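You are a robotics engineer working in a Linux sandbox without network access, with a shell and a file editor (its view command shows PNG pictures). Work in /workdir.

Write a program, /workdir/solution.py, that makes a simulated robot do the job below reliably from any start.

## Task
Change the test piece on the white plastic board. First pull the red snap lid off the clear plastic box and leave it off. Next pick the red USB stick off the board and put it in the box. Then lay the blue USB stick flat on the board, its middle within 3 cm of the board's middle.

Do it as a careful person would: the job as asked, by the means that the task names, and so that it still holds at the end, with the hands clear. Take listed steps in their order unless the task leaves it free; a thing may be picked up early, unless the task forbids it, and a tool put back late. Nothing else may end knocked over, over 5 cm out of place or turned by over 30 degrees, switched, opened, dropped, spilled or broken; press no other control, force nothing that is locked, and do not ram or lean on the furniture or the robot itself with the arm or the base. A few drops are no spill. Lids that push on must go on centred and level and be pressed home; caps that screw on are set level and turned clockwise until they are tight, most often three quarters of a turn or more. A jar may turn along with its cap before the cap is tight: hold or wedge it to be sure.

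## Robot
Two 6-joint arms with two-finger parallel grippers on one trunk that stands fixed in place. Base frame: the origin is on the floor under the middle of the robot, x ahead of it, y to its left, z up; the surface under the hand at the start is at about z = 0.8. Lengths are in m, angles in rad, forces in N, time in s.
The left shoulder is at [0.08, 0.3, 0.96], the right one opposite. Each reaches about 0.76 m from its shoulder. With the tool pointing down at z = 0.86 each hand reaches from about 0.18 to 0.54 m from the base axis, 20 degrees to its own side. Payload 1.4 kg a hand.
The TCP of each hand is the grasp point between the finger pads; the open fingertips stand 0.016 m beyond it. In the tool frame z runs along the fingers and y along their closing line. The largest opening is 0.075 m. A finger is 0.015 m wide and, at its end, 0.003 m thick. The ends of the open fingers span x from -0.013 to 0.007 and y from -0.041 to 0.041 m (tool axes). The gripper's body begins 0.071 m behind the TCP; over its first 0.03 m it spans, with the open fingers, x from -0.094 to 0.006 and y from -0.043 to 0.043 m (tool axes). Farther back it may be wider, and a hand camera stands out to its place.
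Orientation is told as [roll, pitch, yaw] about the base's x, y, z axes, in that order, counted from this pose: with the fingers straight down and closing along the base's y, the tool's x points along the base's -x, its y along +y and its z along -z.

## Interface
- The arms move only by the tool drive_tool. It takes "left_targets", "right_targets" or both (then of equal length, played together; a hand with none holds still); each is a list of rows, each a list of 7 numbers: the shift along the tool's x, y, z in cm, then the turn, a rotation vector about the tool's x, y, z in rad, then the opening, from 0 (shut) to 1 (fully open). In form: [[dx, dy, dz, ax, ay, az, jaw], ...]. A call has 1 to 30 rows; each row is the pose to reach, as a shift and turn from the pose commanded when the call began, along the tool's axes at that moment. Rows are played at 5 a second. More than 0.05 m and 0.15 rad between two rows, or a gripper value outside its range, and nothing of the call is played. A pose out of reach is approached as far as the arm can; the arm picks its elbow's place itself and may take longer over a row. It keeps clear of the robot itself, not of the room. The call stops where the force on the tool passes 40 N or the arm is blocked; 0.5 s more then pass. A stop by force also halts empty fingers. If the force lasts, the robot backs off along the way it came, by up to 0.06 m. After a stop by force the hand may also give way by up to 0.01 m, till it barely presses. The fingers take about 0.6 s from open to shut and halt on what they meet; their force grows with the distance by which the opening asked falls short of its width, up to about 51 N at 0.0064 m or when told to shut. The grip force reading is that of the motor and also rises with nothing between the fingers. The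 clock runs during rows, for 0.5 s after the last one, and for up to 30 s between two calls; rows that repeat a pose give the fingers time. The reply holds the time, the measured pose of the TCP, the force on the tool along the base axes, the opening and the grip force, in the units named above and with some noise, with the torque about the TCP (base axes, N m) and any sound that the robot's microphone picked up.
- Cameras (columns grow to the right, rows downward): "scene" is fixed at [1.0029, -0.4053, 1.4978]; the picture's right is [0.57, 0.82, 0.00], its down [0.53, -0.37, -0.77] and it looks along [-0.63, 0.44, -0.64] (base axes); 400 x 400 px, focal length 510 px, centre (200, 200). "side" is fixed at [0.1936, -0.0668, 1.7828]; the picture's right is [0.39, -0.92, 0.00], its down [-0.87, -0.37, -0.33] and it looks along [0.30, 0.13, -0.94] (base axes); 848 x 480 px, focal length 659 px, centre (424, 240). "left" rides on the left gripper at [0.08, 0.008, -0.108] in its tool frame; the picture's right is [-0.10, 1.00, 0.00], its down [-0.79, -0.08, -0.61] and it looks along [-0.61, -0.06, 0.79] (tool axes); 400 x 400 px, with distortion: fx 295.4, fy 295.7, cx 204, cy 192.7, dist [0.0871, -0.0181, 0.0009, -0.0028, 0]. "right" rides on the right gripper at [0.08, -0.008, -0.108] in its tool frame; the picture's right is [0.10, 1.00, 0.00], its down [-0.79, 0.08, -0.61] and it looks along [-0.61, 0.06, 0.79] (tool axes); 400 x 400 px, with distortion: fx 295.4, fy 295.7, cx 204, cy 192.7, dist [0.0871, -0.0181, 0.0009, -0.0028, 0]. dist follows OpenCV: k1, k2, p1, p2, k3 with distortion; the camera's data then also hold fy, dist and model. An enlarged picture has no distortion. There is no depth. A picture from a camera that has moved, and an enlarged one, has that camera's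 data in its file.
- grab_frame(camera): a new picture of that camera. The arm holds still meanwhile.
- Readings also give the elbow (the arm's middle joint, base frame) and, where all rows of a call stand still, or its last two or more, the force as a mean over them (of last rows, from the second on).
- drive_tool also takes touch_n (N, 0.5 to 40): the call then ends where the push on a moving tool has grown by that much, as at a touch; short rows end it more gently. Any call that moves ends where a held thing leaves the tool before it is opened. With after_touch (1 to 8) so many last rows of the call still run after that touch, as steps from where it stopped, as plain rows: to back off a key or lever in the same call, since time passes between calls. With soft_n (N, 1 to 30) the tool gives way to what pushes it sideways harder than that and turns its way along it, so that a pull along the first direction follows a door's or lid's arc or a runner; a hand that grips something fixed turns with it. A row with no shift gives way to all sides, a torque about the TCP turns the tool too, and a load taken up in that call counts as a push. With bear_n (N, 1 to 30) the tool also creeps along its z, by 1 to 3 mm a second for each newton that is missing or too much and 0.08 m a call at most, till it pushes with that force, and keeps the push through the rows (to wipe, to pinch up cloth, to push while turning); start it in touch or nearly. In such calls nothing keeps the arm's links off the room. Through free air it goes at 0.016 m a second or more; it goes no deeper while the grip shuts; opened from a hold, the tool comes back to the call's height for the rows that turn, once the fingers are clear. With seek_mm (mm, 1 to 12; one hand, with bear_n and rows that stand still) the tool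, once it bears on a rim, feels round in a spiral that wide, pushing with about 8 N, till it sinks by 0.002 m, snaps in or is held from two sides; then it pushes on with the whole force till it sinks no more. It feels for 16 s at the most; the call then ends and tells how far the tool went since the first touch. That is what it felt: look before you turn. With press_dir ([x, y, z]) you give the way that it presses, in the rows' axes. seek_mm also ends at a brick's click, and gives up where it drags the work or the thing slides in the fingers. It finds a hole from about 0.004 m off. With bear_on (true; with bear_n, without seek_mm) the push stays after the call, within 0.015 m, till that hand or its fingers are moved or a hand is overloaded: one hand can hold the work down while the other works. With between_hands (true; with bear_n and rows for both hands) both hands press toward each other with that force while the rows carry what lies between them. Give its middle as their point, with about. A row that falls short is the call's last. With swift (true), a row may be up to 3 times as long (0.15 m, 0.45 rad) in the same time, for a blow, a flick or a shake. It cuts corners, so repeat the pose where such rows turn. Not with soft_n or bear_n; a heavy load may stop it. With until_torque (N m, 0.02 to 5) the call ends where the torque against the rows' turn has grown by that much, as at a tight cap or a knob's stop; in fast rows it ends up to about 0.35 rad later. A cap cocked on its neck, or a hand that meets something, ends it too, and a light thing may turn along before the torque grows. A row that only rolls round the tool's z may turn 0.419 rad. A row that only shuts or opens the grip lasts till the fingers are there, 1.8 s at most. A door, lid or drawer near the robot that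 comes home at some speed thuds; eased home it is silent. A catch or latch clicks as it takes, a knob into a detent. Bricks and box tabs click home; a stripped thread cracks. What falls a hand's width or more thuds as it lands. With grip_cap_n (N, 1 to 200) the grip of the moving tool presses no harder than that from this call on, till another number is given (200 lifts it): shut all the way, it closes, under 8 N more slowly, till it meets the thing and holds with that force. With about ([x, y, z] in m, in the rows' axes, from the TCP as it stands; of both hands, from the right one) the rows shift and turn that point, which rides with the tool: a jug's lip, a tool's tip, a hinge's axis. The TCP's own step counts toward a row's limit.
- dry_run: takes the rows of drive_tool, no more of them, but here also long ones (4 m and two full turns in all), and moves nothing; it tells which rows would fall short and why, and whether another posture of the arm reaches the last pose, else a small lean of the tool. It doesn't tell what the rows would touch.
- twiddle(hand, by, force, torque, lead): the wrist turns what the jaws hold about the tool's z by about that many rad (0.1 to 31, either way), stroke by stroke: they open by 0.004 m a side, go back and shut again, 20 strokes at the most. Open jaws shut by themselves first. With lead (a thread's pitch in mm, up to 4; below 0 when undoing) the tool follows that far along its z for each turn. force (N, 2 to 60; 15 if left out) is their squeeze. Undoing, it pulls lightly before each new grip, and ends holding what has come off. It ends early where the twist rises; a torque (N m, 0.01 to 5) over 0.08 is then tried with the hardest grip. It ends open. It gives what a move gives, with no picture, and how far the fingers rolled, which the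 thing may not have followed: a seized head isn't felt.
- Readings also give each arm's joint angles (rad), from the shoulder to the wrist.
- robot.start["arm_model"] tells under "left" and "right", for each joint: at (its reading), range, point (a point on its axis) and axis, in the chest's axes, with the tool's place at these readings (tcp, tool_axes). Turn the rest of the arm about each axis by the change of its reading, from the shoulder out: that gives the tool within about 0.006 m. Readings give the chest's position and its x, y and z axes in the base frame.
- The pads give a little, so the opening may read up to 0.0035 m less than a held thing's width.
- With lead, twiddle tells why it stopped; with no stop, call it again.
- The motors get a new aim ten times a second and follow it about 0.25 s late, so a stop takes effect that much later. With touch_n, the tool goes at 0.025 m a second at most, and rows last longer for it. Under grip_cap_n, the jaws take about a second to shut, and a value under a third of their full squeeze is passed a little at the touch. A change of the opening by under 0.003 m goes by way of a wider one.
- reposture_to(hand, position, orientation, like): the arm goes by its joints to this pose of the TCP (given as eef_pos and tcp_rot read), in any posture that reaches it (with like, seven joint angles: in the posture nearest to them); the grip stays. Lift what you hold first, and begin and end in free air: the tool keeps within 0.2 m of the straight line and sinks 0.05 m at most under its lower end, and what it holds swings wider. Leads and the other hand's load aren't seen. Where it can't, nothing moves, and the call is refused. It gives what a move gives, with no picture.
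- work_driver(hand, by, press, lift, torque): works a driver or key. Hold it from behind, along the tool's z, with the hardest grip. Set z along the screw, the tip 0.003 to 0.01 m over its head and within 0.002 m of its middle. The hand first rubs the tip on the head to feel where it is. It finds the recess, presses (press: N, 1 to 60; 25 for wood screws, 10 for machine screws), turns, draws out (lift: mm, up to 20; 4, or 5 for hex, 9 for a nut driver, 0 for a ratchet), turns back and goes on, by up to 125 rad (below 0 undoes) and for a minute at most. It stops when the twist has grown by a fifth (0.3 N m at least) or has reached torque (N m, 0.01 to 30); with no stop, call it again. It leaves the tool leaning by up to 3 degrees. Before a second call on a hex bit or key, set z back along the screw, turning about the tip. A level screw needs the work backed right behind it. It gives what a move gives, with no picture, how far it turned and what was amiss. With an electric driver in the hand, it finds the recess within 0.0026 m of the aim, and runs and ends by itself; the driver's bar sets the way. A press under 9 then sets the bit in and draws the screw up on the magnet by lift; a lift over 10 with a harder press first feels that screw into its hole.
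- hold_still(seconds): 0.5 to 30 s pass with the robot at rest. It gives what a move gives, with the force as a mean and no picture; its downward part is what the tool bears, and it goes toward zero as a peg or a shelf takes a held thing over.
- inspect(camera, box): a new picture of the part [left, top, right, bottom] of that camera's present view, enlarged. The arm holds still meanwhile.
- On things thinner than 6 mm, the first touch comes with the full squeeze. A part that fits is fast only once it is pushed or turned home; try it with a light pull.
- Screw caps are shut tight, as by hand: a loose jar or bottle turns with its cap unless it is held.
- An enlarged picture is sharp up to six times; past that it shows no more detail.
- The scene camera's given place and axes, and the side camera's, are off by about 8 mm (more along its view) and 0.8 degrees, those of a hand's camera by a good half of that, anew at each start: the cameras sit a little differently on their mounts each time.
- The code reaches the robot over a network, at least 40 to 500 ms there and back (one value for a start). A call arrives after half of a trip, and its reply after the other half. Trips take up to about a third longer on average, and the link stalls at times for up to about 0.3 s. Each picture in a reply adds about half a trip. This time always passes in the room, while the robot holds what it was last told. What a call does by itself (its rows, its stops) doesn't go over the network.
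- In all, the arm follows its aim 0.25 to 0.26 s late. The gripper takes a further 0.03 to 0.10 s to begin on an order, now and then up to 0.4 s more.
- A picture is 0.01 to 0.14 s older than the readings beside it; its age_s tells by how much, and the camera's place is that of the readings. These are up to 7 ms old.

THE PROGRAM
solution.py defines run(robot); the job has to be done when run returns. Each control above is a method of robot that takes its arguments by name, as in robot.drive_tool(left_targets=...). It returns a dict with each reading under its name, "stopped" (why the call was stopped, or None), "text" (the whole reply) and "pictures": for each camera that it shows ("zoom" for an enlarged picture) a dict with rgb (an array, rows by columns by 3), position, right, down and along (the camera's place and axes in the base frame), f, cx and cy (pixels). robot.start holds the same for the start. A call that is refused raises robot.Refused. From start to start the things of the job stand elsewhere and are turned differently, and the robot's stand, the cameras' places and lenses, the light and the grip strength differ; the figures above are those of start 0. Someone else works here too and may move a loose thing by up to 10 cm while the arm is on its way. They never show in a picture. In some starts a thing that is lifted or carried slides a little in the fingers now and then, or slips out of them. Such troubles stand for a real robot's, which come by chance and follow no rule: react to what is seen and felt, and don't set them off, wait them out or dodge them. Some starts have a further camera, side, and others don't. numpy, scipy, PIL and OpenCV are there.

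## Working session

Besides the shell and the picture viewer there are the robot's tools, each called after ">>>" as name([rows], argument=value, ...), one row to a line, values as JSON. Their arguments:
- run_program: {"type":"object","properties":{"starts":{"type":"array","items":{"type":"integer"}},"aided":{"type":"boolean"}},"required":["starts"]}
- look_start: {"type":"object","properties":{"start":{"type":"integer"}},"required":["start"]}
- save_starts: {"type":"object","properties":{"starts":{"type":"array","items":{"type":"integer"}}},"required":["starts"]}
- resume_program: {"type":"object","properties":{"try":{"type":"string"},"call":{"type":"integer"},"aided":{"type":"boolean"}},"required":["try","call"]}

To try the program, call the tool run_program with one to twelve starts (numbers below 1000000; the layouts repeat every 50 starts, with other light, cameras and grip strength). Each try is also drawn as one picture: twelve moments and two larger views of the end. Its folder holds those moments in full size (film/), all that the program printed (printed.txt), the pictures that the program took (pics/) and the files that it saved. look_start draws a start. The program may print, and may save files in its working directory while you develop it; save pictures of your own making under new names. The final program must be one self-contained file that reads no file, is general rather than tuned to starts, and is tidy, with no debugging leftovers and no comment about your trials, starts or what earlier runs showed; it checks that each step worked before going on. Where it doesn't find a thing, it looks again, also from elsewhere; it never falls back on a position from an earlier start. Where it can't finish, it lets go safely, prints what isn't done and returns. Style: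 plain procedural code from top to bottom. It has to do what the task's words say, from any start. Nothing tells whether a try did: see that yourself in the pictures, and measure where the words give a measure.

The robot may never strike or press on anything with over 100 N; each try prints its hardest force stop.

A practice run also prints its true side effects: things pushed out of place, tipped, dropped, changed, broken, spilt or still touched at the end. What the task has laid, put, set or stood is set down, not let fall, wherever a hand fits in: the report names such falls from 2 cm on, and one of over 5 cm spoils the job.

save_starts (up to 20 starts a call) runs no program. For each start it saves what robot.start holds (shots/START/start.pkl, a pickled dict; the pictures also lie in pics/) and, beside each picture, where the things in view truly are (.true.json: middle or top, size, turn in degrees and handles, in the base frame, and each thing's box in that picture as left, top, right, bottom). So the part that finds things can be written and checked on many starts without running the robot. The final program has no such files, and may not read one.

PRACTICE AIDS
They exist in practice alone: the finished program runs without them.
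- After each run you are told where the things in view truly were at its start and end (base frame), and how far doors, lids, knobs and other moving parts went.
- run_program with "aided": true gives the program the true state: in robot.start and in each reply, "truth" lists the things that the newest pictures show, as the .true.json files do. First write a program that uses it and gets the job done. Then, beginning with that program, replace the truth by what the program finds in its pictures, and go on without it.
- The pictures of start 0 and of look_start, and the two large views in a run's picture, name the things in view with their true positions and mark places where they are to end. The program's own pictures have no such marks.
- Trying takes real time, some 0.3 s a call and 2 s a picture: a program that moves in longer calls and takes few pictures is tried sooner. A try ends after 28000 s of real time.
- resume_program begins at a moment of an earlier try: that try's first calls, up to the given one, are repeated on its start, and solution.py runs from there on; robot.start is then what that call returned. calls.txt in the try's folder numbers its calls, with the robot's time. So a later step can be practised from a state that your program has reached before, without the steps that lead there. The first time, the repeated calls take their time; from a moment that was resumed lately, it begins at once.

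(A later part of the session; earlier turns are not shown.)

View /workdir/v/scene0.png

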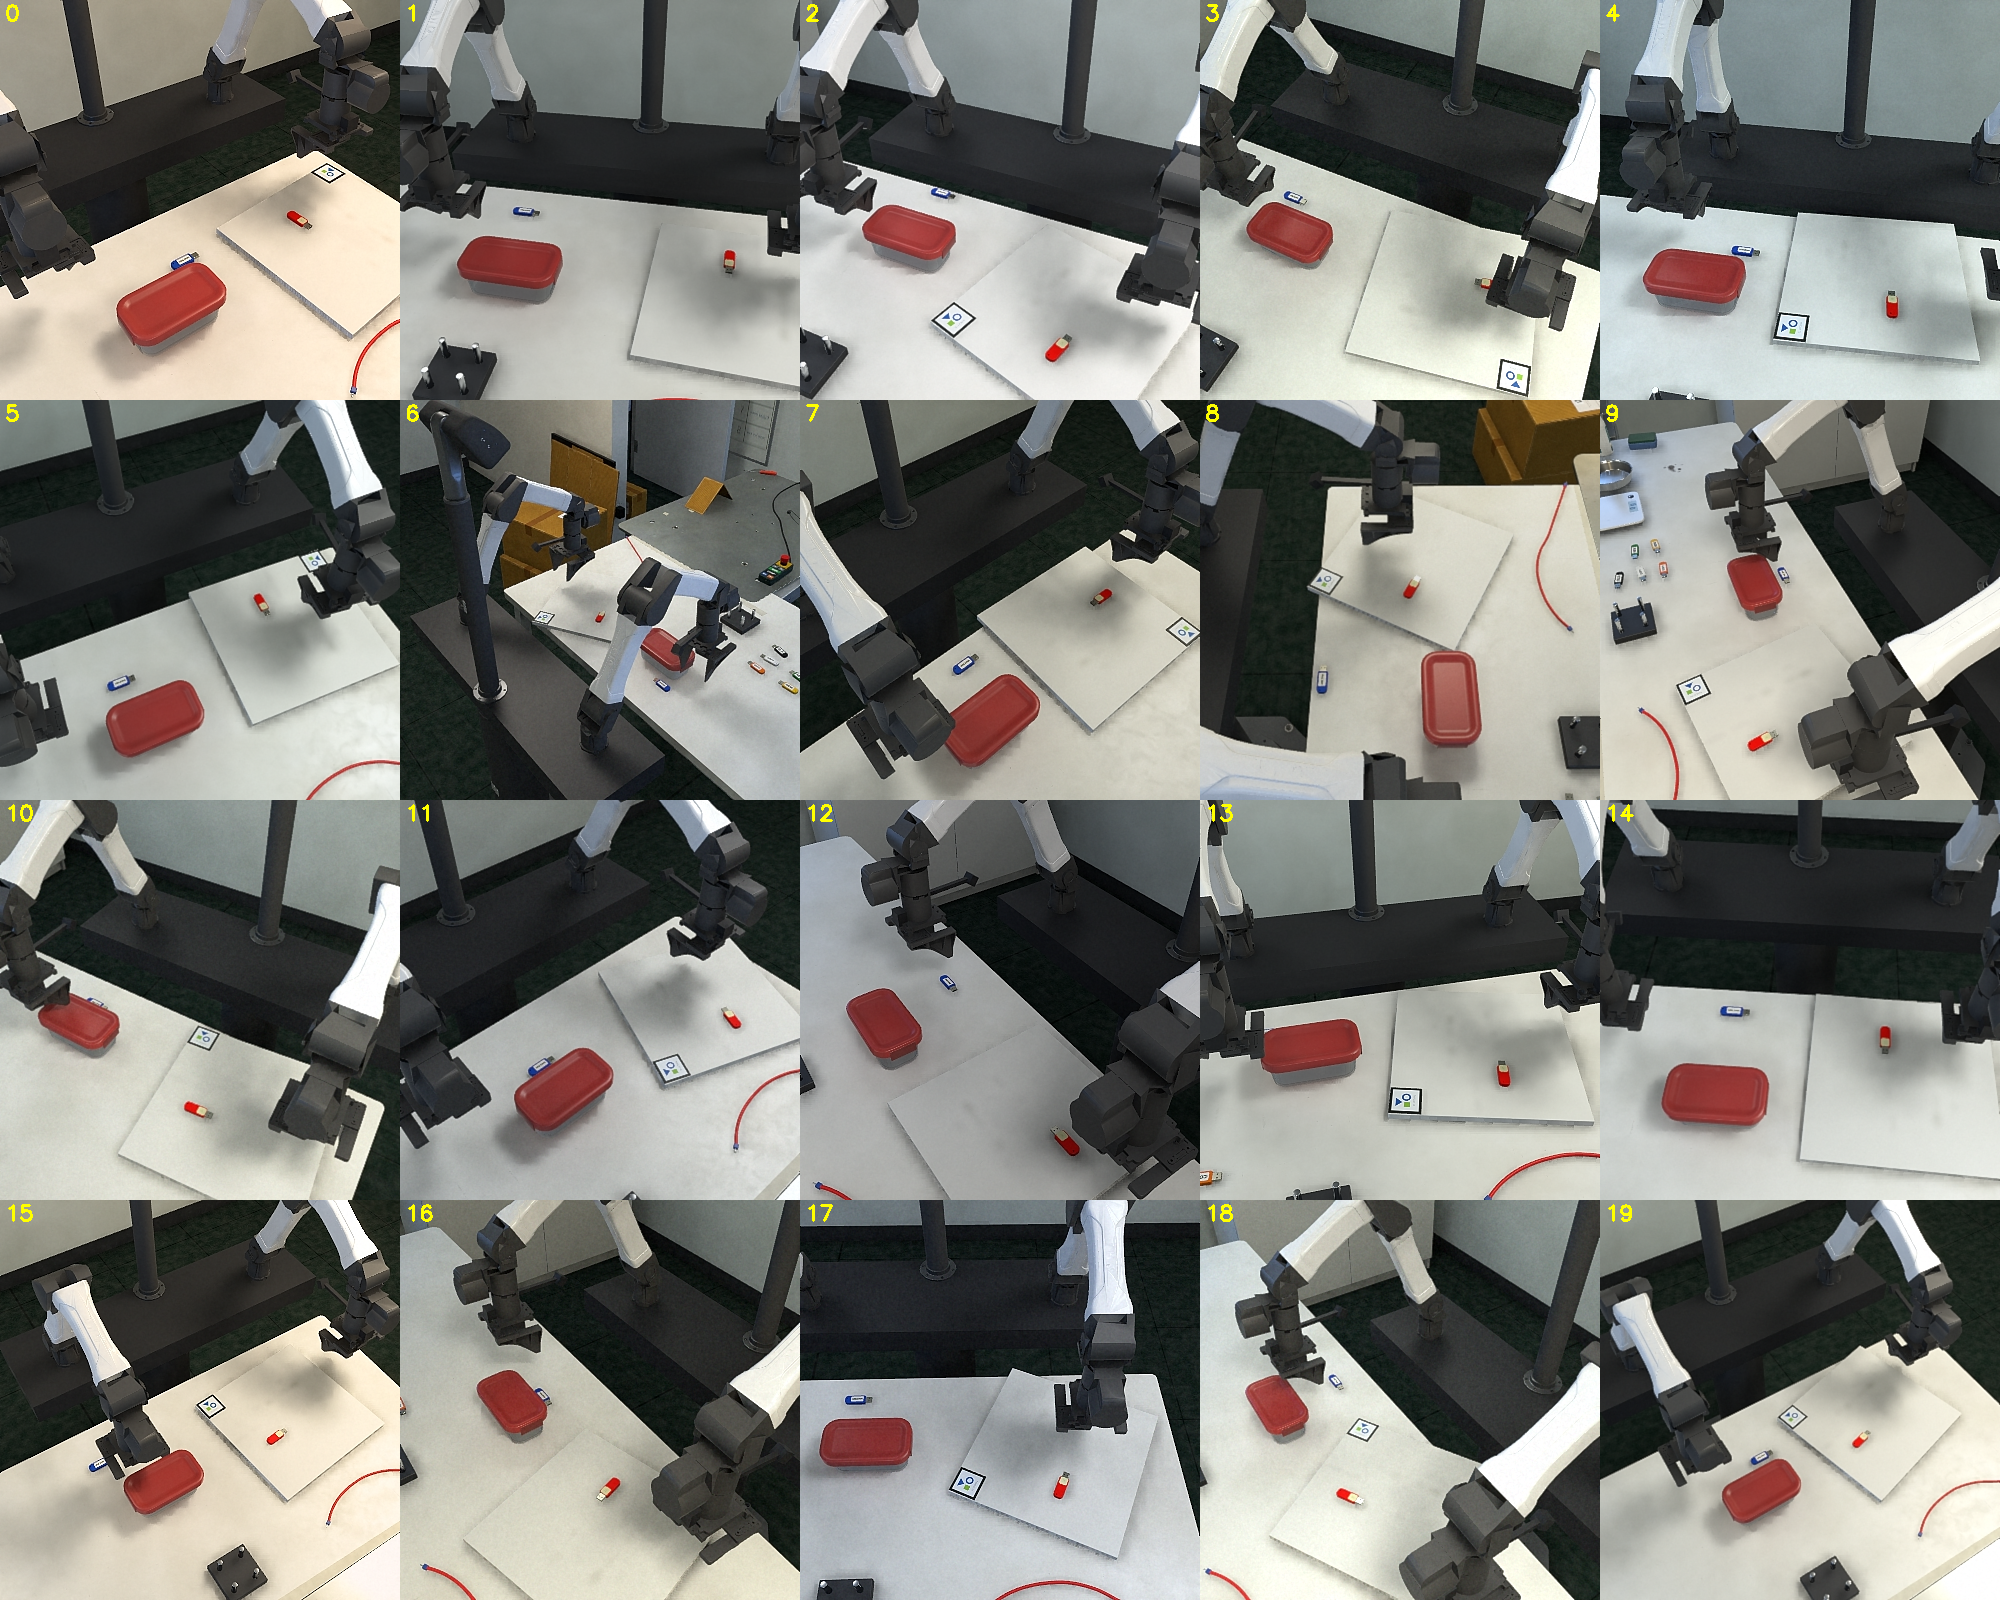

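View /workdir/v/side0.png

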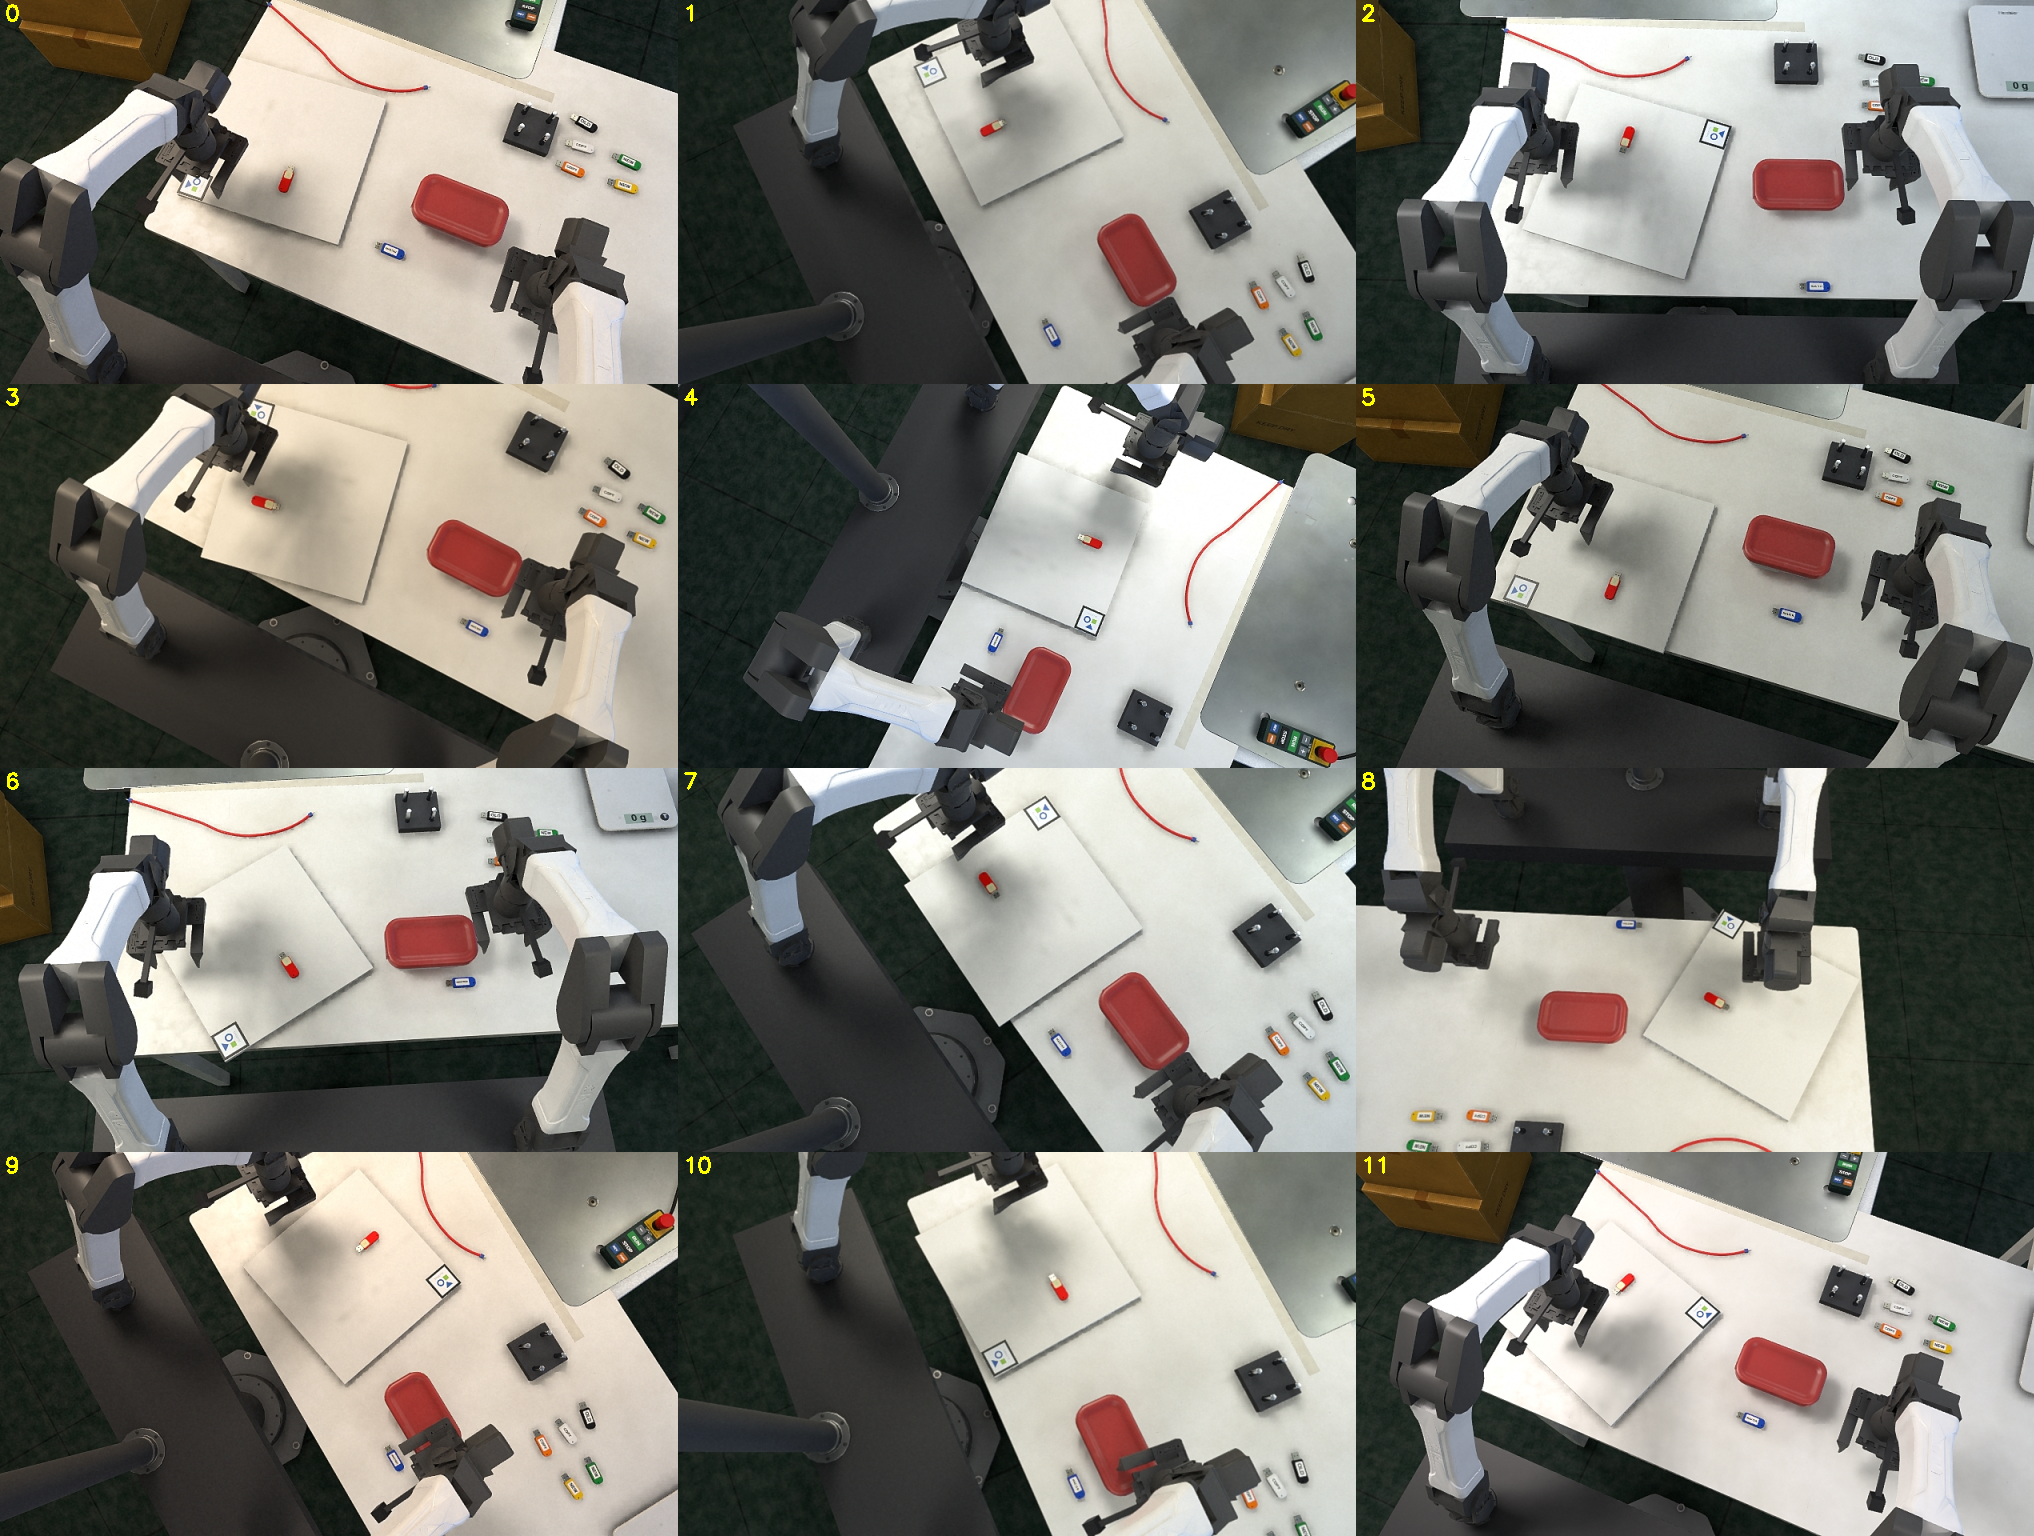

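```bash
cd /workdir; cat > stats.py <<'E'
import pickle, json, sys, glob, numpy as np
for i in range(60):
    T={}
    for f in sorted(glob.glob(f'shots/{i}/pics/*.true.json')):
        for t in json.load(open(f))['things']:
            T[(t['name'],tuple(t['centre']))]=t
    s=pickle.load(open(f'shots/{i}/start.pkl','rb'))
    g=lambda n:[t for t in T.values() if t['name']==n]
    b=g('sample box')[0]; w=g('white plastic board')[0]
    us=g('usb stick'); r=[u for u in us if u['centre'][2]>0.81][0]; bl=min([u for u in us if u['centre'][2]<0.81],key=lambda u:u['centre'][0])
    ps=g('pin stand')
    print(i,'side' in s['pictures'],'box',b['centre'][:2],b['yaw'],b['size'],'board',w['centre'][:2],w['yaw'],'red',r['centre'][:2],'blue',bl['centre'][:2],bl['yaw'],'pins',ps[0]['centre'][:2] if ps else None, np.round(s['right_eef_pos'],2), sorted(set(t['name'] for t in T.values())-{'sample box','usb stick','white plastic board','camera target plate','lid','dowel pin','pin stand','red test lead'}))
E
python3 stats.py
```

```text
0 True box [0.55, -0.152] -90.0 [0.162, 0.09, 0.061] board [0.561, 0.212] -175.0 red [0.494, 0.176] blue [0.443, -0.061] -90.0 pins [0.79, -0.235] [ 0.4  -0.3   0.89] []
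1 True box [0.49, -0.17] -90.0 [0.162, 0.09, 0.061] board [0.447, 0.226] 178.0 red [0.376, 0.198] blue [0.283, -0.218] -90.0 pins [0.69, -0.185] [ 0.4  -0.3   0.88] []
2 True box [0.406, -0.17] -90.0 [0.162, 0.09, 0.061] board [0.433, 0.156] -16.0 red [0.509, 0.165] blue [0.221, -0.205] -90.0 pins [0.69, -0.185] [ 0.4  -0.3   0.89] []
3 True box [0.468, -0.17] -90.0 [0.162, 0.09, 0.061] board [0.428, 0.169] 101.0 red [0.385, 0.232] blue [0.358, -0.241] -90.0 pins [0.74, -0.185] [ 0.4  -0.3   0.88] []
4 True box [0.45, -0.23] -90.0 [0.162, 0.09, 0.061] board [0.352, 0.081] 3.0 red [0.42, 0.115] blue [0.327, -0.177] -90.0 pins [0.69, -0.185] [ 0.31 -0.3   0.88] ['crimp pin']
5 True box [0.5, -0.105] -90.0 [0.162, 0.09, 0.061] board [0.41, 0.23] 178.0 red [0.339, 0.202] blue [0.384, -0.138] -90.0 pins [0.74, -0.185] [ 0.4  -0.3   0.88] []
6 True box [0.422, -0.17] -90.0 [0.162, 0.09, 0.061] board [0.451, 0.163] -150.0 red [0.405, 0.102] blue [0.354, -0.229] -90.0 pins [0.74, -0.185] [ 0.4  -0.3   0.89] []
7 True box [0.489, -0.17] -90.0 [0.162, 0.09, 0.061] board [0.446, 0.132] 88.0 red [0.418, 0.203] blue [0.35, -0.116] -90.0 pins [0.79, -0.185] [ 0.4  -0.3   0.88] []
8 True box [0.55, -0.069] -90.0 [0.162, 0.09, 0.061] board [0.498, 0.267] -118.0 red [0.492, 0.191] blue [0.32, -0.008] -90.0 pins [0.79, -0.135] [ 0.4  -0.3   0.88] []
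9 True box [0.459, -0.22] -90.0 [0.162, 0.09, 0.061] board [0.491, 0.103] 10.0 red [0.554, 0.145] blue [0.37, -0.271] -90.0 pins [0.74, -0.235] [ 0.39 -0.3   0.89] []
10 True box [0.416, -0.22] -90.0 [0.162, 0.09, 0.061] board [0.418, 0.161] -85.0 red [0.455, 0.094] blue [0.326, -0.256] -90.0 pins [0.74, -0.235] [ 0.4  -0.3   0.89] []
11 True box [0.5, -0.114] -90.0 [0.162, 0.09, 0.061] board [0.492, 0.254] -20.0 red [0.568, 0.259] blue [0.402, -0.095] -90.0 pins [0.74, -0.185] [ 0.4  -0.3   0.88] []
12 True box [0.592, -0.17] -90.0 [0.162, 0.09, 0.061] board [0.486, 0.13] 91.0 red [0.454, 0.199] blue [0.409, -0.256] -90.0 pins [0.79, -0.185] [ 0.4  -0.3   0.88] []
13 True box [0.392, -0.17] -90.0 [0.162, 0.09, 0.061] board [0.416, 0.14] -15.0 red [0.491, 0.151] blue [0.285, -0.253] -90.0 pins [0.69, -0.185] [ 0.4  -0.3   0.89] []
14 True box [0.55, -0.117] -90.0 [0.162, 0.09, 0.061] board [0.474, 0.197] 178.0 red [0.403, 0.169] blue [0.353, -0.119] -90.0 pins [0.79, -0.185] [ 0.4  -0.3   0.88] []
15 True box [0.5, -0.266] -90.0 [0.162, 0.09, 0.061] board [0.482, 0.096] -84.0 red [0.52, 0.03] blue [0.356, -0.357] -90.0 pins [0.74, -0.235] [ 0.4  -0.3   0.88] []
16 True box [0.518, -0.17] -90.0 [0.162, 0.09, 0.061] board [0.527, 0.153] -164.0 red [0.468, 0.105] blue [0.436, -0.19] -90.0 pins [0.79, -0.185] [ 0.4  -0.3   0.88] []
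17 True box [0.448, -0.12] -90.0 [0.162, 0.09, 0.061] board [0.454, 0.253] -25.0 red [0.53, 0.251] blue [0.31, -0.163] -90.0 pins [0.74, -0.135] [ 0.4  -0.3   0.88] ['crimp pin']
18 True box [0.5, -0.273] -90.0 [0.162, 0.09, 0.061] board [0.411, 0.051] -59.0 red [0.472, 0.006] blue [0.333, -0.317] -90.0 pins [0.74, -0.235] [ 0.39 -0.3   0.88] []
19 True box [0.55, -0.205] -90.0 [0.162, 0.09, 0.061] board [0.493, 0.136] -75.0 red [0.54, 0.076] blue [0.449, -0.151] -90.0 pins [0.79, -0.185] [ 0.4  -0.3   0.88] []
20 True box [0.55, -0.114] -90.0 [0.162, 0.09, 0.061] board [0.467, 0.225] -158.0 red [0.413, 0.171] blue [0.343, -0.181] -90.0 pins [0.79, -0.185] [ 0.4  -0.3   0.88] []
21 True box [0.539, -0.17] -90.0 [0.162, 0.09, 0.061] board [0.449, 0.209] -73.0 red [0.498, 0.151] blue [0.36, -0.127] -90.0 pins [0.74, -0.185] [ 0.4  -0.3   0.88] ['crimp pin']
22 True box [0.424, -0.17] -90.0 [0.162, 0.09, 0.061] board [0.421, 0.148] 18.0 red [0.478, 0.198] blue [0.324, -0.238] -90.0 pins [0.74, -0.185] [ 0.4  -0.3   0.89] []
23 True box [0.45, -0.115] -90.0 [0.162, 0.09, 0.061] board [0.43, 0.224] -163.0 red [0.372, 0.175] blue [0.242, -0.181] -90.0 pins [0.69, -0.185] [ 0.4  -0.3   0.88] []
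24 True box [0.445, -0.12] -90.0 [0.162, 0.09, 0.061] board [0.472, 0.251] -6.0 red [0.545, 0.274] blue [0.357, -0.191] -90.0 pins [0.74, -0.135] [ 0.4  -0.3   0.88] ['crimp pin']
25 True box [0.541, -0.12] -90.0 [0.162, 0.09, 0.061] board [0.449, 0.199] 170.0 red [0.375, 0.182] blue [0.341, -0.201] -90.0 pins [0.74, -0.135] [ 0.4  -0.3   0.88] ['crimp pin']
26 True box [0.55, -0.282] -90.0 [0.162, 0.09, 0.061] board [0.473, 0.088] 148.0 red [0.398, 0.099] blue [0.383, -0.243] -90.0 pins None [ 0.25 -0.6   0.88] []
27 True box [0.509, -0.17] -90.0 [0.162, 0.09, 0.061] board [0.479, 0.149] 66.0 red [0.48, 0.225] blue [0.33, -0.237] -90.0 pins [0.79, -0.185] [ 0.4  -0.3   0.88] []
28 True box [0.471, -0.12] -90.0 [0.162, 0.09, 0.061] board [0.405, 0.267] -83.0 red [0.443, 0.201] blue [0.375, -0.122] -90.0 pins [0.74, -0.135] [ 0.4  -0.3   0.88] []
29 True box [0.503, -0.12] -90.0 [0.162, 0.09, 0.061] board [0.473, 0.232] 176.0 red [0.401, 0.207] blue [0.388, -0.066] -90.0 pins [0.79, -0.135] [ 0.4  -0.3   0.88] []
30 True box [0.558, -0.17] -90.0 [0.162, 0.09, 0.061] board [0.429, 0.157] 177.0 red [0.358, 0.13] blue [0.277, -0.082] -90.0 pins [0.74, -0.185] [ 0.4  -0.3   0.88] ['crimp pin']
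31 True box [0.47, -0.17] -90.0 [0.162, 0.09, 0.061] board [0.426, 0.163] 89.0 red [0.397, 0.233] blue [0.383, -0.18] -90.0 pins [0.79, -0.185] [ 0.4  -0.3   0.88] []
32 True box [0.5, -0.083] -90.0 [0.162, 0.09, 0.061] board [0.451, 0.249] 116.0 red [0.393, 0.299] blue [0.423, -0.11] -90.0 pins [0.74, -0.135] [ 0.4  -0.3   0.88] []
33 True box [0.5, -0.222] -90.0 [0.162, 0.09, 0.061] board [0.451, 0.121] 24.0 red [0.503, 0.177] blue [0.411, -0.272] -90.0 pins [0.74, -0.185] [ 0.4  -0.3   0.88] []
34 True box [0.456, -0.17] -90.0 [0.162, 0.09, 0.061] board [0.417, 0.185] -7.0 red [0.49, 0.207] blue [0.309, -0.249] -90.0 pins [0.74, -0.185] [ 0.4  -0.3   0.88] []
35 True box [0.55, -0.078] -90.0 [0.162, 0.09, 0.061] board [0.513, 0.293] -167.0 red [0.452, 0.248] blue [0.466, -0.049] -90.0 pins [0.79, -0.135] [ 0.4  -0.3   0.88] []
36 True box [0.5, -0.281] -90.0 [0.162, 0.09, 0.061] board [0.471, 0.053] 115.0 red [0.414, 0.104] blue [0.281, -0.244] -90.0 pins None [ 0.24 -0.61  0.88] []
37 True box [0.45, -0.199] -90.0 [0.162, 0.09, 0.061] board [0.415, 0.187] -49.0 red [0.484, 0.154] blue [0.324, -0.217] -90.0 pins [0.69, -0.185] [ 0.31 -0.3   0.88] ['crimp pin']
38 True box [0.545, -0.17] -90.0 [0.162, 0.09, 0.061] board [0.414, 0.189] 147.0 red [0.339, 0.202] blue [0.283, -0.087] -90.0 pins [0.74, -0.185] [ 0.39 -0.3   0.88] []
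39 True box [0.55, -0.092] -90.0 [0.162, 0.09, 0.061] board [0.481, 0.272] -86.0 red [0.516, 0.204] blue [0.465, -0.116] -90.0 pins [0.79, -0.135] [ 0.4  -0.3   0.88] []
40 True box [0.45, -0.184] -90.0 [0.162, 0.09, 0.061] board [0.382, 0.17] 166.0 red [0.307, 0.157] blue [0.336, -0.103] -90.0 pins [0.69, -0.235] [ 0.4  -0.3   0.88] []
41 True box [0.5, -0.224] -90.0 [0.162, 0.09, 0.061] board [0.459, 0.099] -103.0 red [0.473, 0.024] blue [0.313, -0.17] -90.0 pins [0.74, -0.185] [ 0.39 -0.3   0.88] []
42 True box [0.542, -0.17] -90.0 [0.162, 0.09, 0.061] board [0.489, 0.105] -90.0 red [0.519, 0.035] blue [0.338, -0.234] -90.0 pins [0.74, -0.185] [ 0.4  -0.3   0.88] []
43 True box [0.543, -0.12] -90.0 [0.162, 0.09, 0.061] board [0.396, 0.19] -166.0 red [0.335, 0.144] blue [0.313, -0.156] -90.0 pins [0.74, -0.135] [ 0.4  -0.3   0.88] []
44 True box [0.434, -0.12] -90.0 [0.162, 0.09, 0.061] board [0.424, 0.265] -65.0 red [0.481, 0.215] blue [0.319, -0.185] -90.0 pins [0.74, -0.135] [ 0.4  -0.3   0.88] []
45 True box [0.498, -0.22] -90.0 [0.162, 0.09, 0.061] board [0.504, 0.134] -154.0 red [0.454, 0.076] blue [0.347, -0.278] -90.0 pins [0.79, -0.235] [ 0.39 -0.3   0.88] []
46 True box [0.55, -0.161] -90.0 [0.162, 0.09, 0.061] board [0.505, 0.186] 146.0 red [0.43, 0.201] blue [0.467, -0.139] -90.0 pins [0.79, -0.235] [ 0.4  -0.3   0.88] []
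47 True box [0.557, -0.22] -90.0 [0.162, 0.09, 0.061] board [0.427, 0.115] 109.0 red [0.376, 0.171] blue [0.372, -0.184] -90.0 pins [0.74, -0.235] [ 0.4  -0.3   0.88] []
48 True box [0.5, -0.12] -90.0 [0.162, 0.09, 0.061] board [0.443, 0.198] -99.0 red [0.461, 0.124] blue [0.342, -0.116] -90.0 pins [0.69, -0.135] [ 0.4  -0.3   0.88] ['crimp pin']
49 True box [0.485, -0.22] -90.0 [0.162, 0.09, 0.061] board [0.491, 0.124] 143.0 red [0.417, 0.142] blue [0.316, -0.222] -90.0 pins [0.79, -0.235] [ 0.4  -0.3   0.88] []
50 True box [0.55, -0.152] -90.0 [0.162, 0.09, 0.061] board [0.561, 0.212] -175.0 red [0.494, 0.176] blue [0.443, -0.061] -90.0 pins [0.79, -0.235] [ 0.4  -0.3   0.89] []
51 True box [0.49, -0.17] -90.0 [0.162, 0.09, 0.061] board [0.447, 0.226] 178.0 red [0.376, 0.198] blue [0.283, -0.218] -90.0 pins [0.69, -0.185] [ 0.4  -0.3   0.88] []
52 True box [0.406, -0.17] -90.0 [0.162, 0.09, 0.061] board [0.433, 0.156] -16.0 red [0.509, 0.165] blue [0.221, -0.205] -90.0 pins [0.69, -0.185] [ 0.4  -0.3   0.89] []
53 True box [0.468, -0.17] -90.0 [0.162, 0.09, 0.061] board [0.428, 0.169] 101.0 red [0.385, 0.232] blue [0.358, -0.241] -90.0 pins [0.74, -0.185] [ 0.4  -0.3   0.88] []
54 True box [0.45, -0.23] -90.0 [0.162, 0.09, 0.061] board [0.352, 0.081] 3.0 red [0.42, 0.115] blue [0.327, -0.177] -90.0 pins [0.69, -0.185] [ 0.31 -0.3   0.88] ['crimp pin']
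55 True box [0.5, -0.105] -90.0 [0.162, 0.09, 0.061] board [0.41, 0.23] 178.0 red [0.339, 0.202] blue [0.384, -0.138] -90.0 pins [0.74, -0.185] [ 0.4  -0.3   0.88] []
56 True box [0.422, -0.17] -90.0 [0.162, 0.09, 0.061] board [0.451, 0.163] -150.0 red [0.405, 0.102] blue [0.354, -0.229] -90.0 pins [0.74, -0.185] [ 0.4  -0.3   0.89] []
57 True box [0.489, -0.17] -90.0 [0.162, 0.09, 0.061] board [0.446, 0.132] 88.0 red [0.418, 0.203] blue [0.35, -0.116] -90.0 pins [0.79, -0.185] [ 0.4  -0.3   0.88] []
58 True box [0.55, -0.069] -90.0 [0.162, 0.09, 0.061] board [0.498, 0.267] -118.0 red [0.492, 0.191] blue [0.32, -0.008] -90.0 pins [0.79, -0.135] [ 0.4  -0.3   0.88] []
59 True box [0.459, -0.22] -90.0 [0.162, 0.09, 0.061] board [0.491, 0.103] 10.0 red [0.554, 0.145] blue [0.37, -0.271] -90.0 pins [0.74, -0.235] [ 0.4  -0.3   0.89] []
```

```bash
cd /workdir; cat > solution.py <<'E'
import numpy as np, cv2
def run(robot):
    for cam,box in (('scene',[105,240,245,380]),('scene',[105,300,175,370]),('scene',[170,245,240,315]),('side',[500,200,650,320]),('side',[500,200,580,280]),('side',[580,240,660,320])):
        r=robot.inspect(camera=cam,box=box)
        print({k:(v if k!='rgb' else v.shape) for k,v in r['pictures']['zoom'].items()})
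    print(r['text'])
    print([a for a in dir(robot) if not a.startswith('_')])
    r=robot.drive_tool(right_targets=[[0,0,-3,0,0,0,1],[0,0,-6,0,0,0,1],[0,0,-9,0,0,0,1],[0,0,-12,0,0,0,1]])
    print(r['text']); print(r.keys(), r['pictures'].keys())
    r=robot.dry_run(right_targets=[[0,0,-3,0,0,0,1],[-40,0,-6,0,0,0,1]])
    print(r)
E
```

```text
(no output)
```

>>> run_program(starts=[0], aided=true)

```text
start 0: the program ran to its end; ended at 2 s after 8 calls; force stops 0; side effects: none; picture: runs/004_start0/film.png
truly, at the start (base frame, m): sample box middle [0.55, -0.152, 0.83], turned -90.0 degrees; usb stick middle [0.494, 0.176, 0.817], turned -175.0 degrees; usb stick middle [0.443, -0.061, 0.804], turned -90.0 degrees; white plastic board middle [0.561, 0.212, 0.806], turned -175.0 degrees; camera target plate middle [0.414, 0.337, 0.813], turned -176.0 degrees; lid middle [0.55, -0.152, 0.859], turned -90.0 degrees; usb stick middle [0.74, -0.332, 0.804], turned -94.0 degrees; dowel pin middle [0.764, -0.261, 0.829], turned -90.0 degrees; dowel pin middle [0.764, -0.209, 0.829], turned -90.0 degrees; usb stick middle [0.745, -0.437, 0.804], turned -87.0 degrees; pin stand middle [0.79, -0.235, 0.809], turned -90.0 degrees; usb stick middle [0.795, -0.337, 0.804], turned -85.0 degrees; red test lead middle [0.795, 0.194, 0.803]; dowel pin middle [0.816, -0.261, 0.829], turned -90.0 degrees; usb stick middle [0.8, -0.432, 0.804], turned -96.0 degrees; dowel pin middle [0.816, -0.209, 0.829], turned -90.0 degrees
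truly, at the end (base frame, m): sample box middle [0.55, -0.152, 0.83], turned -90.0 degrees; usb stick middle [0.494, 0.176, 0.817], turned -175.0 degrees; usb stick middle [0.443, -0.061, 0.804], turned -90.0 degrees; white plastic board middle [0.561, 0.212, 0.806], turned -175.0 degrees; camera target plate middle [0.414, 0.337, 0.813], turned -176.0 degrees; lid middle [0.55, -0.152, 0.859], turned -90.0 degrees; usb stick middle [0.74, -0.332, 0.804], turned -94.0 degrees; dowel pin middle [0.764, -0.261, 0.829], turned -90.0 degrees; dowel pin middle [0.764, -0.209, 0.829], turned -90.0 degrees; red test lead middle [0.795, 0.194, 0.803]; usb stick middle [0.745, -0.437, 0.804], turned -87.0 degrees; pin stand middle [0.79, -0.235, 0.809], turned -90.0 degrees; usb stick middle [0.795, -0.337, 0.804], turned -85.0 degrees
act_force', 'right_moment', 'right_finger_gap', 'right_gripper_force', 'right_joint angles', 'right_elbow', "right joints allow a turn about the tool's z of", 'chest position', 'chest axes', 'truth', 'pictures']) dict_keys([])
{'stopped': None, 'text': 'right hand would fall short: row 1, 2 (row 1: joint 4 at its end (1 is at the shoulder); short by 0.029 m and 0.0 rad; no clear posture reaches the last pose from here)', 'right hand would fall short': 'row 1, 2 (row 1: joint 4 at its end (1 is at the shoulder); short by 0.029 m and 0.0 rad; no clear posture reaches the last pose from here)', 'truth': [{'name': 'sample box', 'centre': [0.55, -0.152, 0.83], 'size': [0.162, 0.09, 0.061], 'yaw': -90.0, 'tilt': 0, 'foot_top_z': [0.8, 0.861]}, {'name': 'usb stick', 'centre': [0.494, 0.176, 0.817], 'size': [0.057, 0.02, 0.009], 'yaw': -175.0, 'tilt': 0, 'foot_top_z': [0.813, 0.821]}, {'name': 'usb stick', 'centre': [0.443, -0.061, 0.804], 'size': [0.057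, 0.02, 0.009], 'yaw': -90.0, 'tilt': 0, 'foot_top_z': [0.8, 0.809]}, {'name': 'white plastic board', 'centre': [0.561, 0.212, 0.806], 'size': [0.328, 0.331, 0.013], 'yaw': -175.0, 'tilt': 0, 'foot_top_z': [0.8, 0.813]}, {'name': 'camera target plate', 'centre': [0.414, 0.337, 0.813], 'size': [0.054, 0.054, 0.002], 'yaw': -176.0, 'tilt': 0, 'foot_top_z': [0.813, 0.814]}, {'name': 'lid', 'centre': [0.55, -0.152, 0.859], 'size': [0.17, 0.098, 0.017], 'yaw': -90.0, 'tilt': 0, 'foot_top_z': [0.851, 0.868]}, {'name': 'usb stick', 'centre': [0.74, -0.332, 0.804], 'size': [0.057, 0.02, 0.009], 'yaw': -94.0, 'tilt': 0, 'foot_top_z': [0.8, 0.809]}, {'name': 'dowel pin', 'centre': [0.764, -0.261, 0.829], 'size': [0.01, 0.01, 0.05], 'yaw': -90.0, 'tilt': 0, 'foot_top_z': [0.804, 0.854]}, {'name': 'dowel pin', 'centre': [0.764, -0.209, 0.829], 'size': [0.01, 0.01, 0.05], 'yaw': -90.0, 'tilt': 0, 'foot_top_z': [0.804, 0.854]}, {'name': 'red test lead', 'centre': [0.795, 0.194, 0.803], 'corners': [[0.863, 0.389, 0.803], [0.863, 0.389, 0.803], [0.791, 0.011, 0.803], [0.8, 0.0, 0.803]], 'top_z': 0.803}, {'name': 'usb stick', 'centre': [0.745, -0.437, 0.804], 'size': [0.057, 0.02, 0.009], 'yaw': -87.0, 'tilt': 0, 'foot_top_z': [0.8, 0.809]}, {'name': 'pin stand', 'centre': [0.79, -0.235, 0.809], 'size': [0.09, 0.09, 0.018], 'yaw': -90.0, 'tilt': 0, 'foot_top_z': [0.8, 0.818]}, {'name': 'usb stick', 'centre': [0.795, -0.337, 0.804], 'size': [0.057, 0.02, 0.009], 'yaw': -85.0, 'tilt': 0, 'foot_top_z': [0.8, 0.809]}], 'pictures': {}}
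```

```bash
cd /workdir; ls -R runs/004_start0; cut -c1-900 runs/004_start0/printed.txt | head -50; cat runs/004_start0/calls.txt; cat > m2.py <<'E'
import sys,cv2,numpy as np
out=sys.argv[1]; cols=int(sys.argv[2]); S=int(sys.argv[3]); ims=[]
for f in sys.argv[4:]:
    im=cv2.imread(f); h,w=im.shape[:2]; k=S/max(h,w)
    im=cv2.resize(im,(int(w*k),int(h*k)),interpolation=cv2.INTER_AREA if k<1 else cv2.INTER_CUBIC)
    c=np.zeros((S,S,3),np.uint8); c[:im.shape[0],:im.shape[1]]=im
    cv2.putText(c,f.split('/')[-1][:-4],(5,18),0,0.55,(0,255,0),2); ims.append(c)
while len(ims)%cols: ims.append(ims[0]*0)
cv2.imwrite(out,np.vstack([np.hstack(ims[i:i+cols]) for i in range(0,len(ims),cols)]))
E
python3 m2.py v/a.png 3 600 runs/004_start0/pics/*zoom*.png
```

```text
runs/004_start0:
calls.txt
film
film.png
pics
printed.txt
solution.py

runs/004_start0/film:
00_0s.png
01_0s.png
02_0s.png
03_0s.png
04_0s.png
05_0s.png
06_2s.png
07_2s.png
08_2s.png
09_2s.png
10_2s.png
11_2s.png

runs/004_start0/pics:
000_left.json
000_left.png
000_right.json
000_right.png
000_scene.json
000_scene.png
000_side.json
000_side.png
001_zoom.json
001_zoom.png
002_zoom.json
002_zoom.png
003_zoom.json
003_zoom.png
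004_zoom.json
004_zoom.png
005_zoom.json
005_zoom.png
006_zoom.json
006_zoom.png
{'position': array([ 1.0029, -0.4053,  1.4978]), 'right': array([0.572 , 0.8202, 0.    ]), 'down': array([ 0.5269, -0.3675, -0.7664]), 'along': array([-0.6286,  0.4384, -0.6424]), 'f': 1458.5, 'cx': 271.4, 'cy': -114.3, 'age_s': 0.086, 'rgb': (400, 400, 3)}
{'position': array([ 1.0029, -0.4053,  1.4978]), 'right': array([0.572 , 0.8202, 0.    ]), 'down': array([ 0.5269, -0.3675, -0.7664]), 'along': array([-0.6286,  0.4384, -0.6424]), 'f': 2917.1, 'cx': 542.9, 'cy': -571.4, 'age_s': 0.109, 'rgb': (400, 400, 3)}
{'position': array([ 1.0029, -0.4053,  1.4978]), 'right': array([0.572 , 0.8202, 0.    ]), 'down': array([ 0.5269, -0.3675, -0.7664]), 'along': array([-0.6286,  0.4384, -0.6424]), 'f': 2917.1, 'cx': 171.4, 'cy': -257.1, 'age_s': 0.109, 'rgb': (400, 400, 3)}
{'position': array([ 0.1936, -0.0668,  1.7828]), 'right': array([ 0.391 , -0.9204,  0.    ]), 'down': array([-0.8686, -0.369 , -0.3308]), 'along': array([ 0.3045,  0.1294, -0.9437]), 'f': 2637.6, 'cx': -180.0, 'cy': 160.0, 'age_s': 0.107, 'rgb': (480, 848, 3)}
{'position': array([ 0.1936, -0.0668,  1.7828]), 'right': array([ 0.391 , -0.9204,  0.    ]), 'down': array([-0.8686, -0.369 , -0.3308]), 'along': array([ 0.3045,  0.1294, -0.9437]), 'f': 3956.4, 'cx': -272.0, 'cy': 240.0, 'age_s': 0.106, 'rgb': (480, 848, 3)}
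{'position': array([ 0.1936, -0.0668,  1.7828]), 'right': array([ 0.391 , -0.9204,  0.    ]), 'down': array([-0.8686, -0.369 , -0.3308]), 'along': array([ 0.3045,  0.1294, -0.9437]), 'f': 3956.4, 'cx': -752.0, 'cy': 0.0, 'age_s': 0.106, 'rgb': (480, 848, 3)}
6.00 times; it has an f, cx and cy of its own
['Refused', 'start']
time: 2.0
left_eef_pos: [0.3971, 0.2974, 0.8934]
left_tcp_rot: [-0.007, 0.0, -0.009]
left_contact_force: [-0.4, -0.1, -0.4]
left_moment: [-0.03, -0.01, 0.02]
left_finger_gap: 0.0751
left_gripper_force: 0.0
left_joint angles: [0.005, 0.457, 0.0, 1.606, 1.077, 1.564, -0.003]
left_elbow: [0.1969, 0.2989, 1.197]
right_eef_pos: [0.3983, -0.2984, 1.004]
right_tcp_rot: [-0.005, 0.009, 0.009]
right_contact_force: [0.3, 0.3, -1.6]
right_moment: [0.01, -0.03, 0.01]
right_finger_gap: 0.0751
right_gripper_force: 0.0
right_joint angles: [0.009, 0.457, 0.0, 1.166, 1.527, 1.576, 0.0]
right_elbow: [0.1971, -0.2991, 1.197]
right joints allow a turn about the tool's z of: [2.094, -2.094]
chest position: [0.0001, -0.0001, 0.9601]
chest axes: [[1.0, 0.0, 0.0], [0.0, 1.0, 0.0], [0.0, 0.0, 1.0]]
dict_keys(['stopped', 'text', 'time', 'left_eef_pos', 'left_tcp_rot', 'left_contact_force', 'left_moment', 'left_finger_gap', 'left_gripper_force', 'left_joint angles', 'left_elbow', 'right_eef_pos', 'right_tcp_rot', 'right_contact_force', 'right_moment', 'right_finger_gap', 'right_gripper_force', 'right_joint angles', 'right_elbow', "right joints allow a turn about the tool's z of", 'chest position', 'chest axes', 'truth', 'pictures']) dict_keys([])
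{'stopped': None, 'text': 'right hand would fall short: row 1, 2 (row 1: joint 4 at its end (1 is at the shoulder); short by 0.029 m and 0.0 rad; no clear posture reaches the last pose from here)', 'right hand would fall short': 'row 1, 2 (row 1: joint 4 at its end (1 is at the shoulder); short by 0.029 m and 0.0 rad; no clear posture reaches the last pose from here)', 'truth': [{'name': 'sample box', 'centre': [0.55, -0.152, 0.83], 'size': [0.162, 0.09, 0.061], 'yaw': -90.0, 'tilt': 0, 'foot_top_z': [0.8, 0.861]}, {'name': 'usb stick', 'centre': [0.494, 0.176, 0.817], 'size': [0.057, 0.02, 0.009], 'yaw': -175.0, 'tilt': 0, 'foot_top_z': [0.813, 0.821]}, {'name': 'usb stick', 'centre': [0.443, -0.061, 0.804], 'size': [0.057, 0.02, 0.009], 'yaw': -90.0, 'tilt': 0, 'foot_top_z': [0.8, 0.809]}, {'name': 'white plastic board', 'centre': [0.561, 0.212, 0.806], 'size': [0.328, 0.331, 0.013], '
1 0.1 s inspect
2 0.2 s inspect
3 0.3 s inspect
4 0.4 s inspect
5 0.5 s inspect
6 0.6 s inspect
7 2.0 s drive_tool
8 2.0 s dry_run
```

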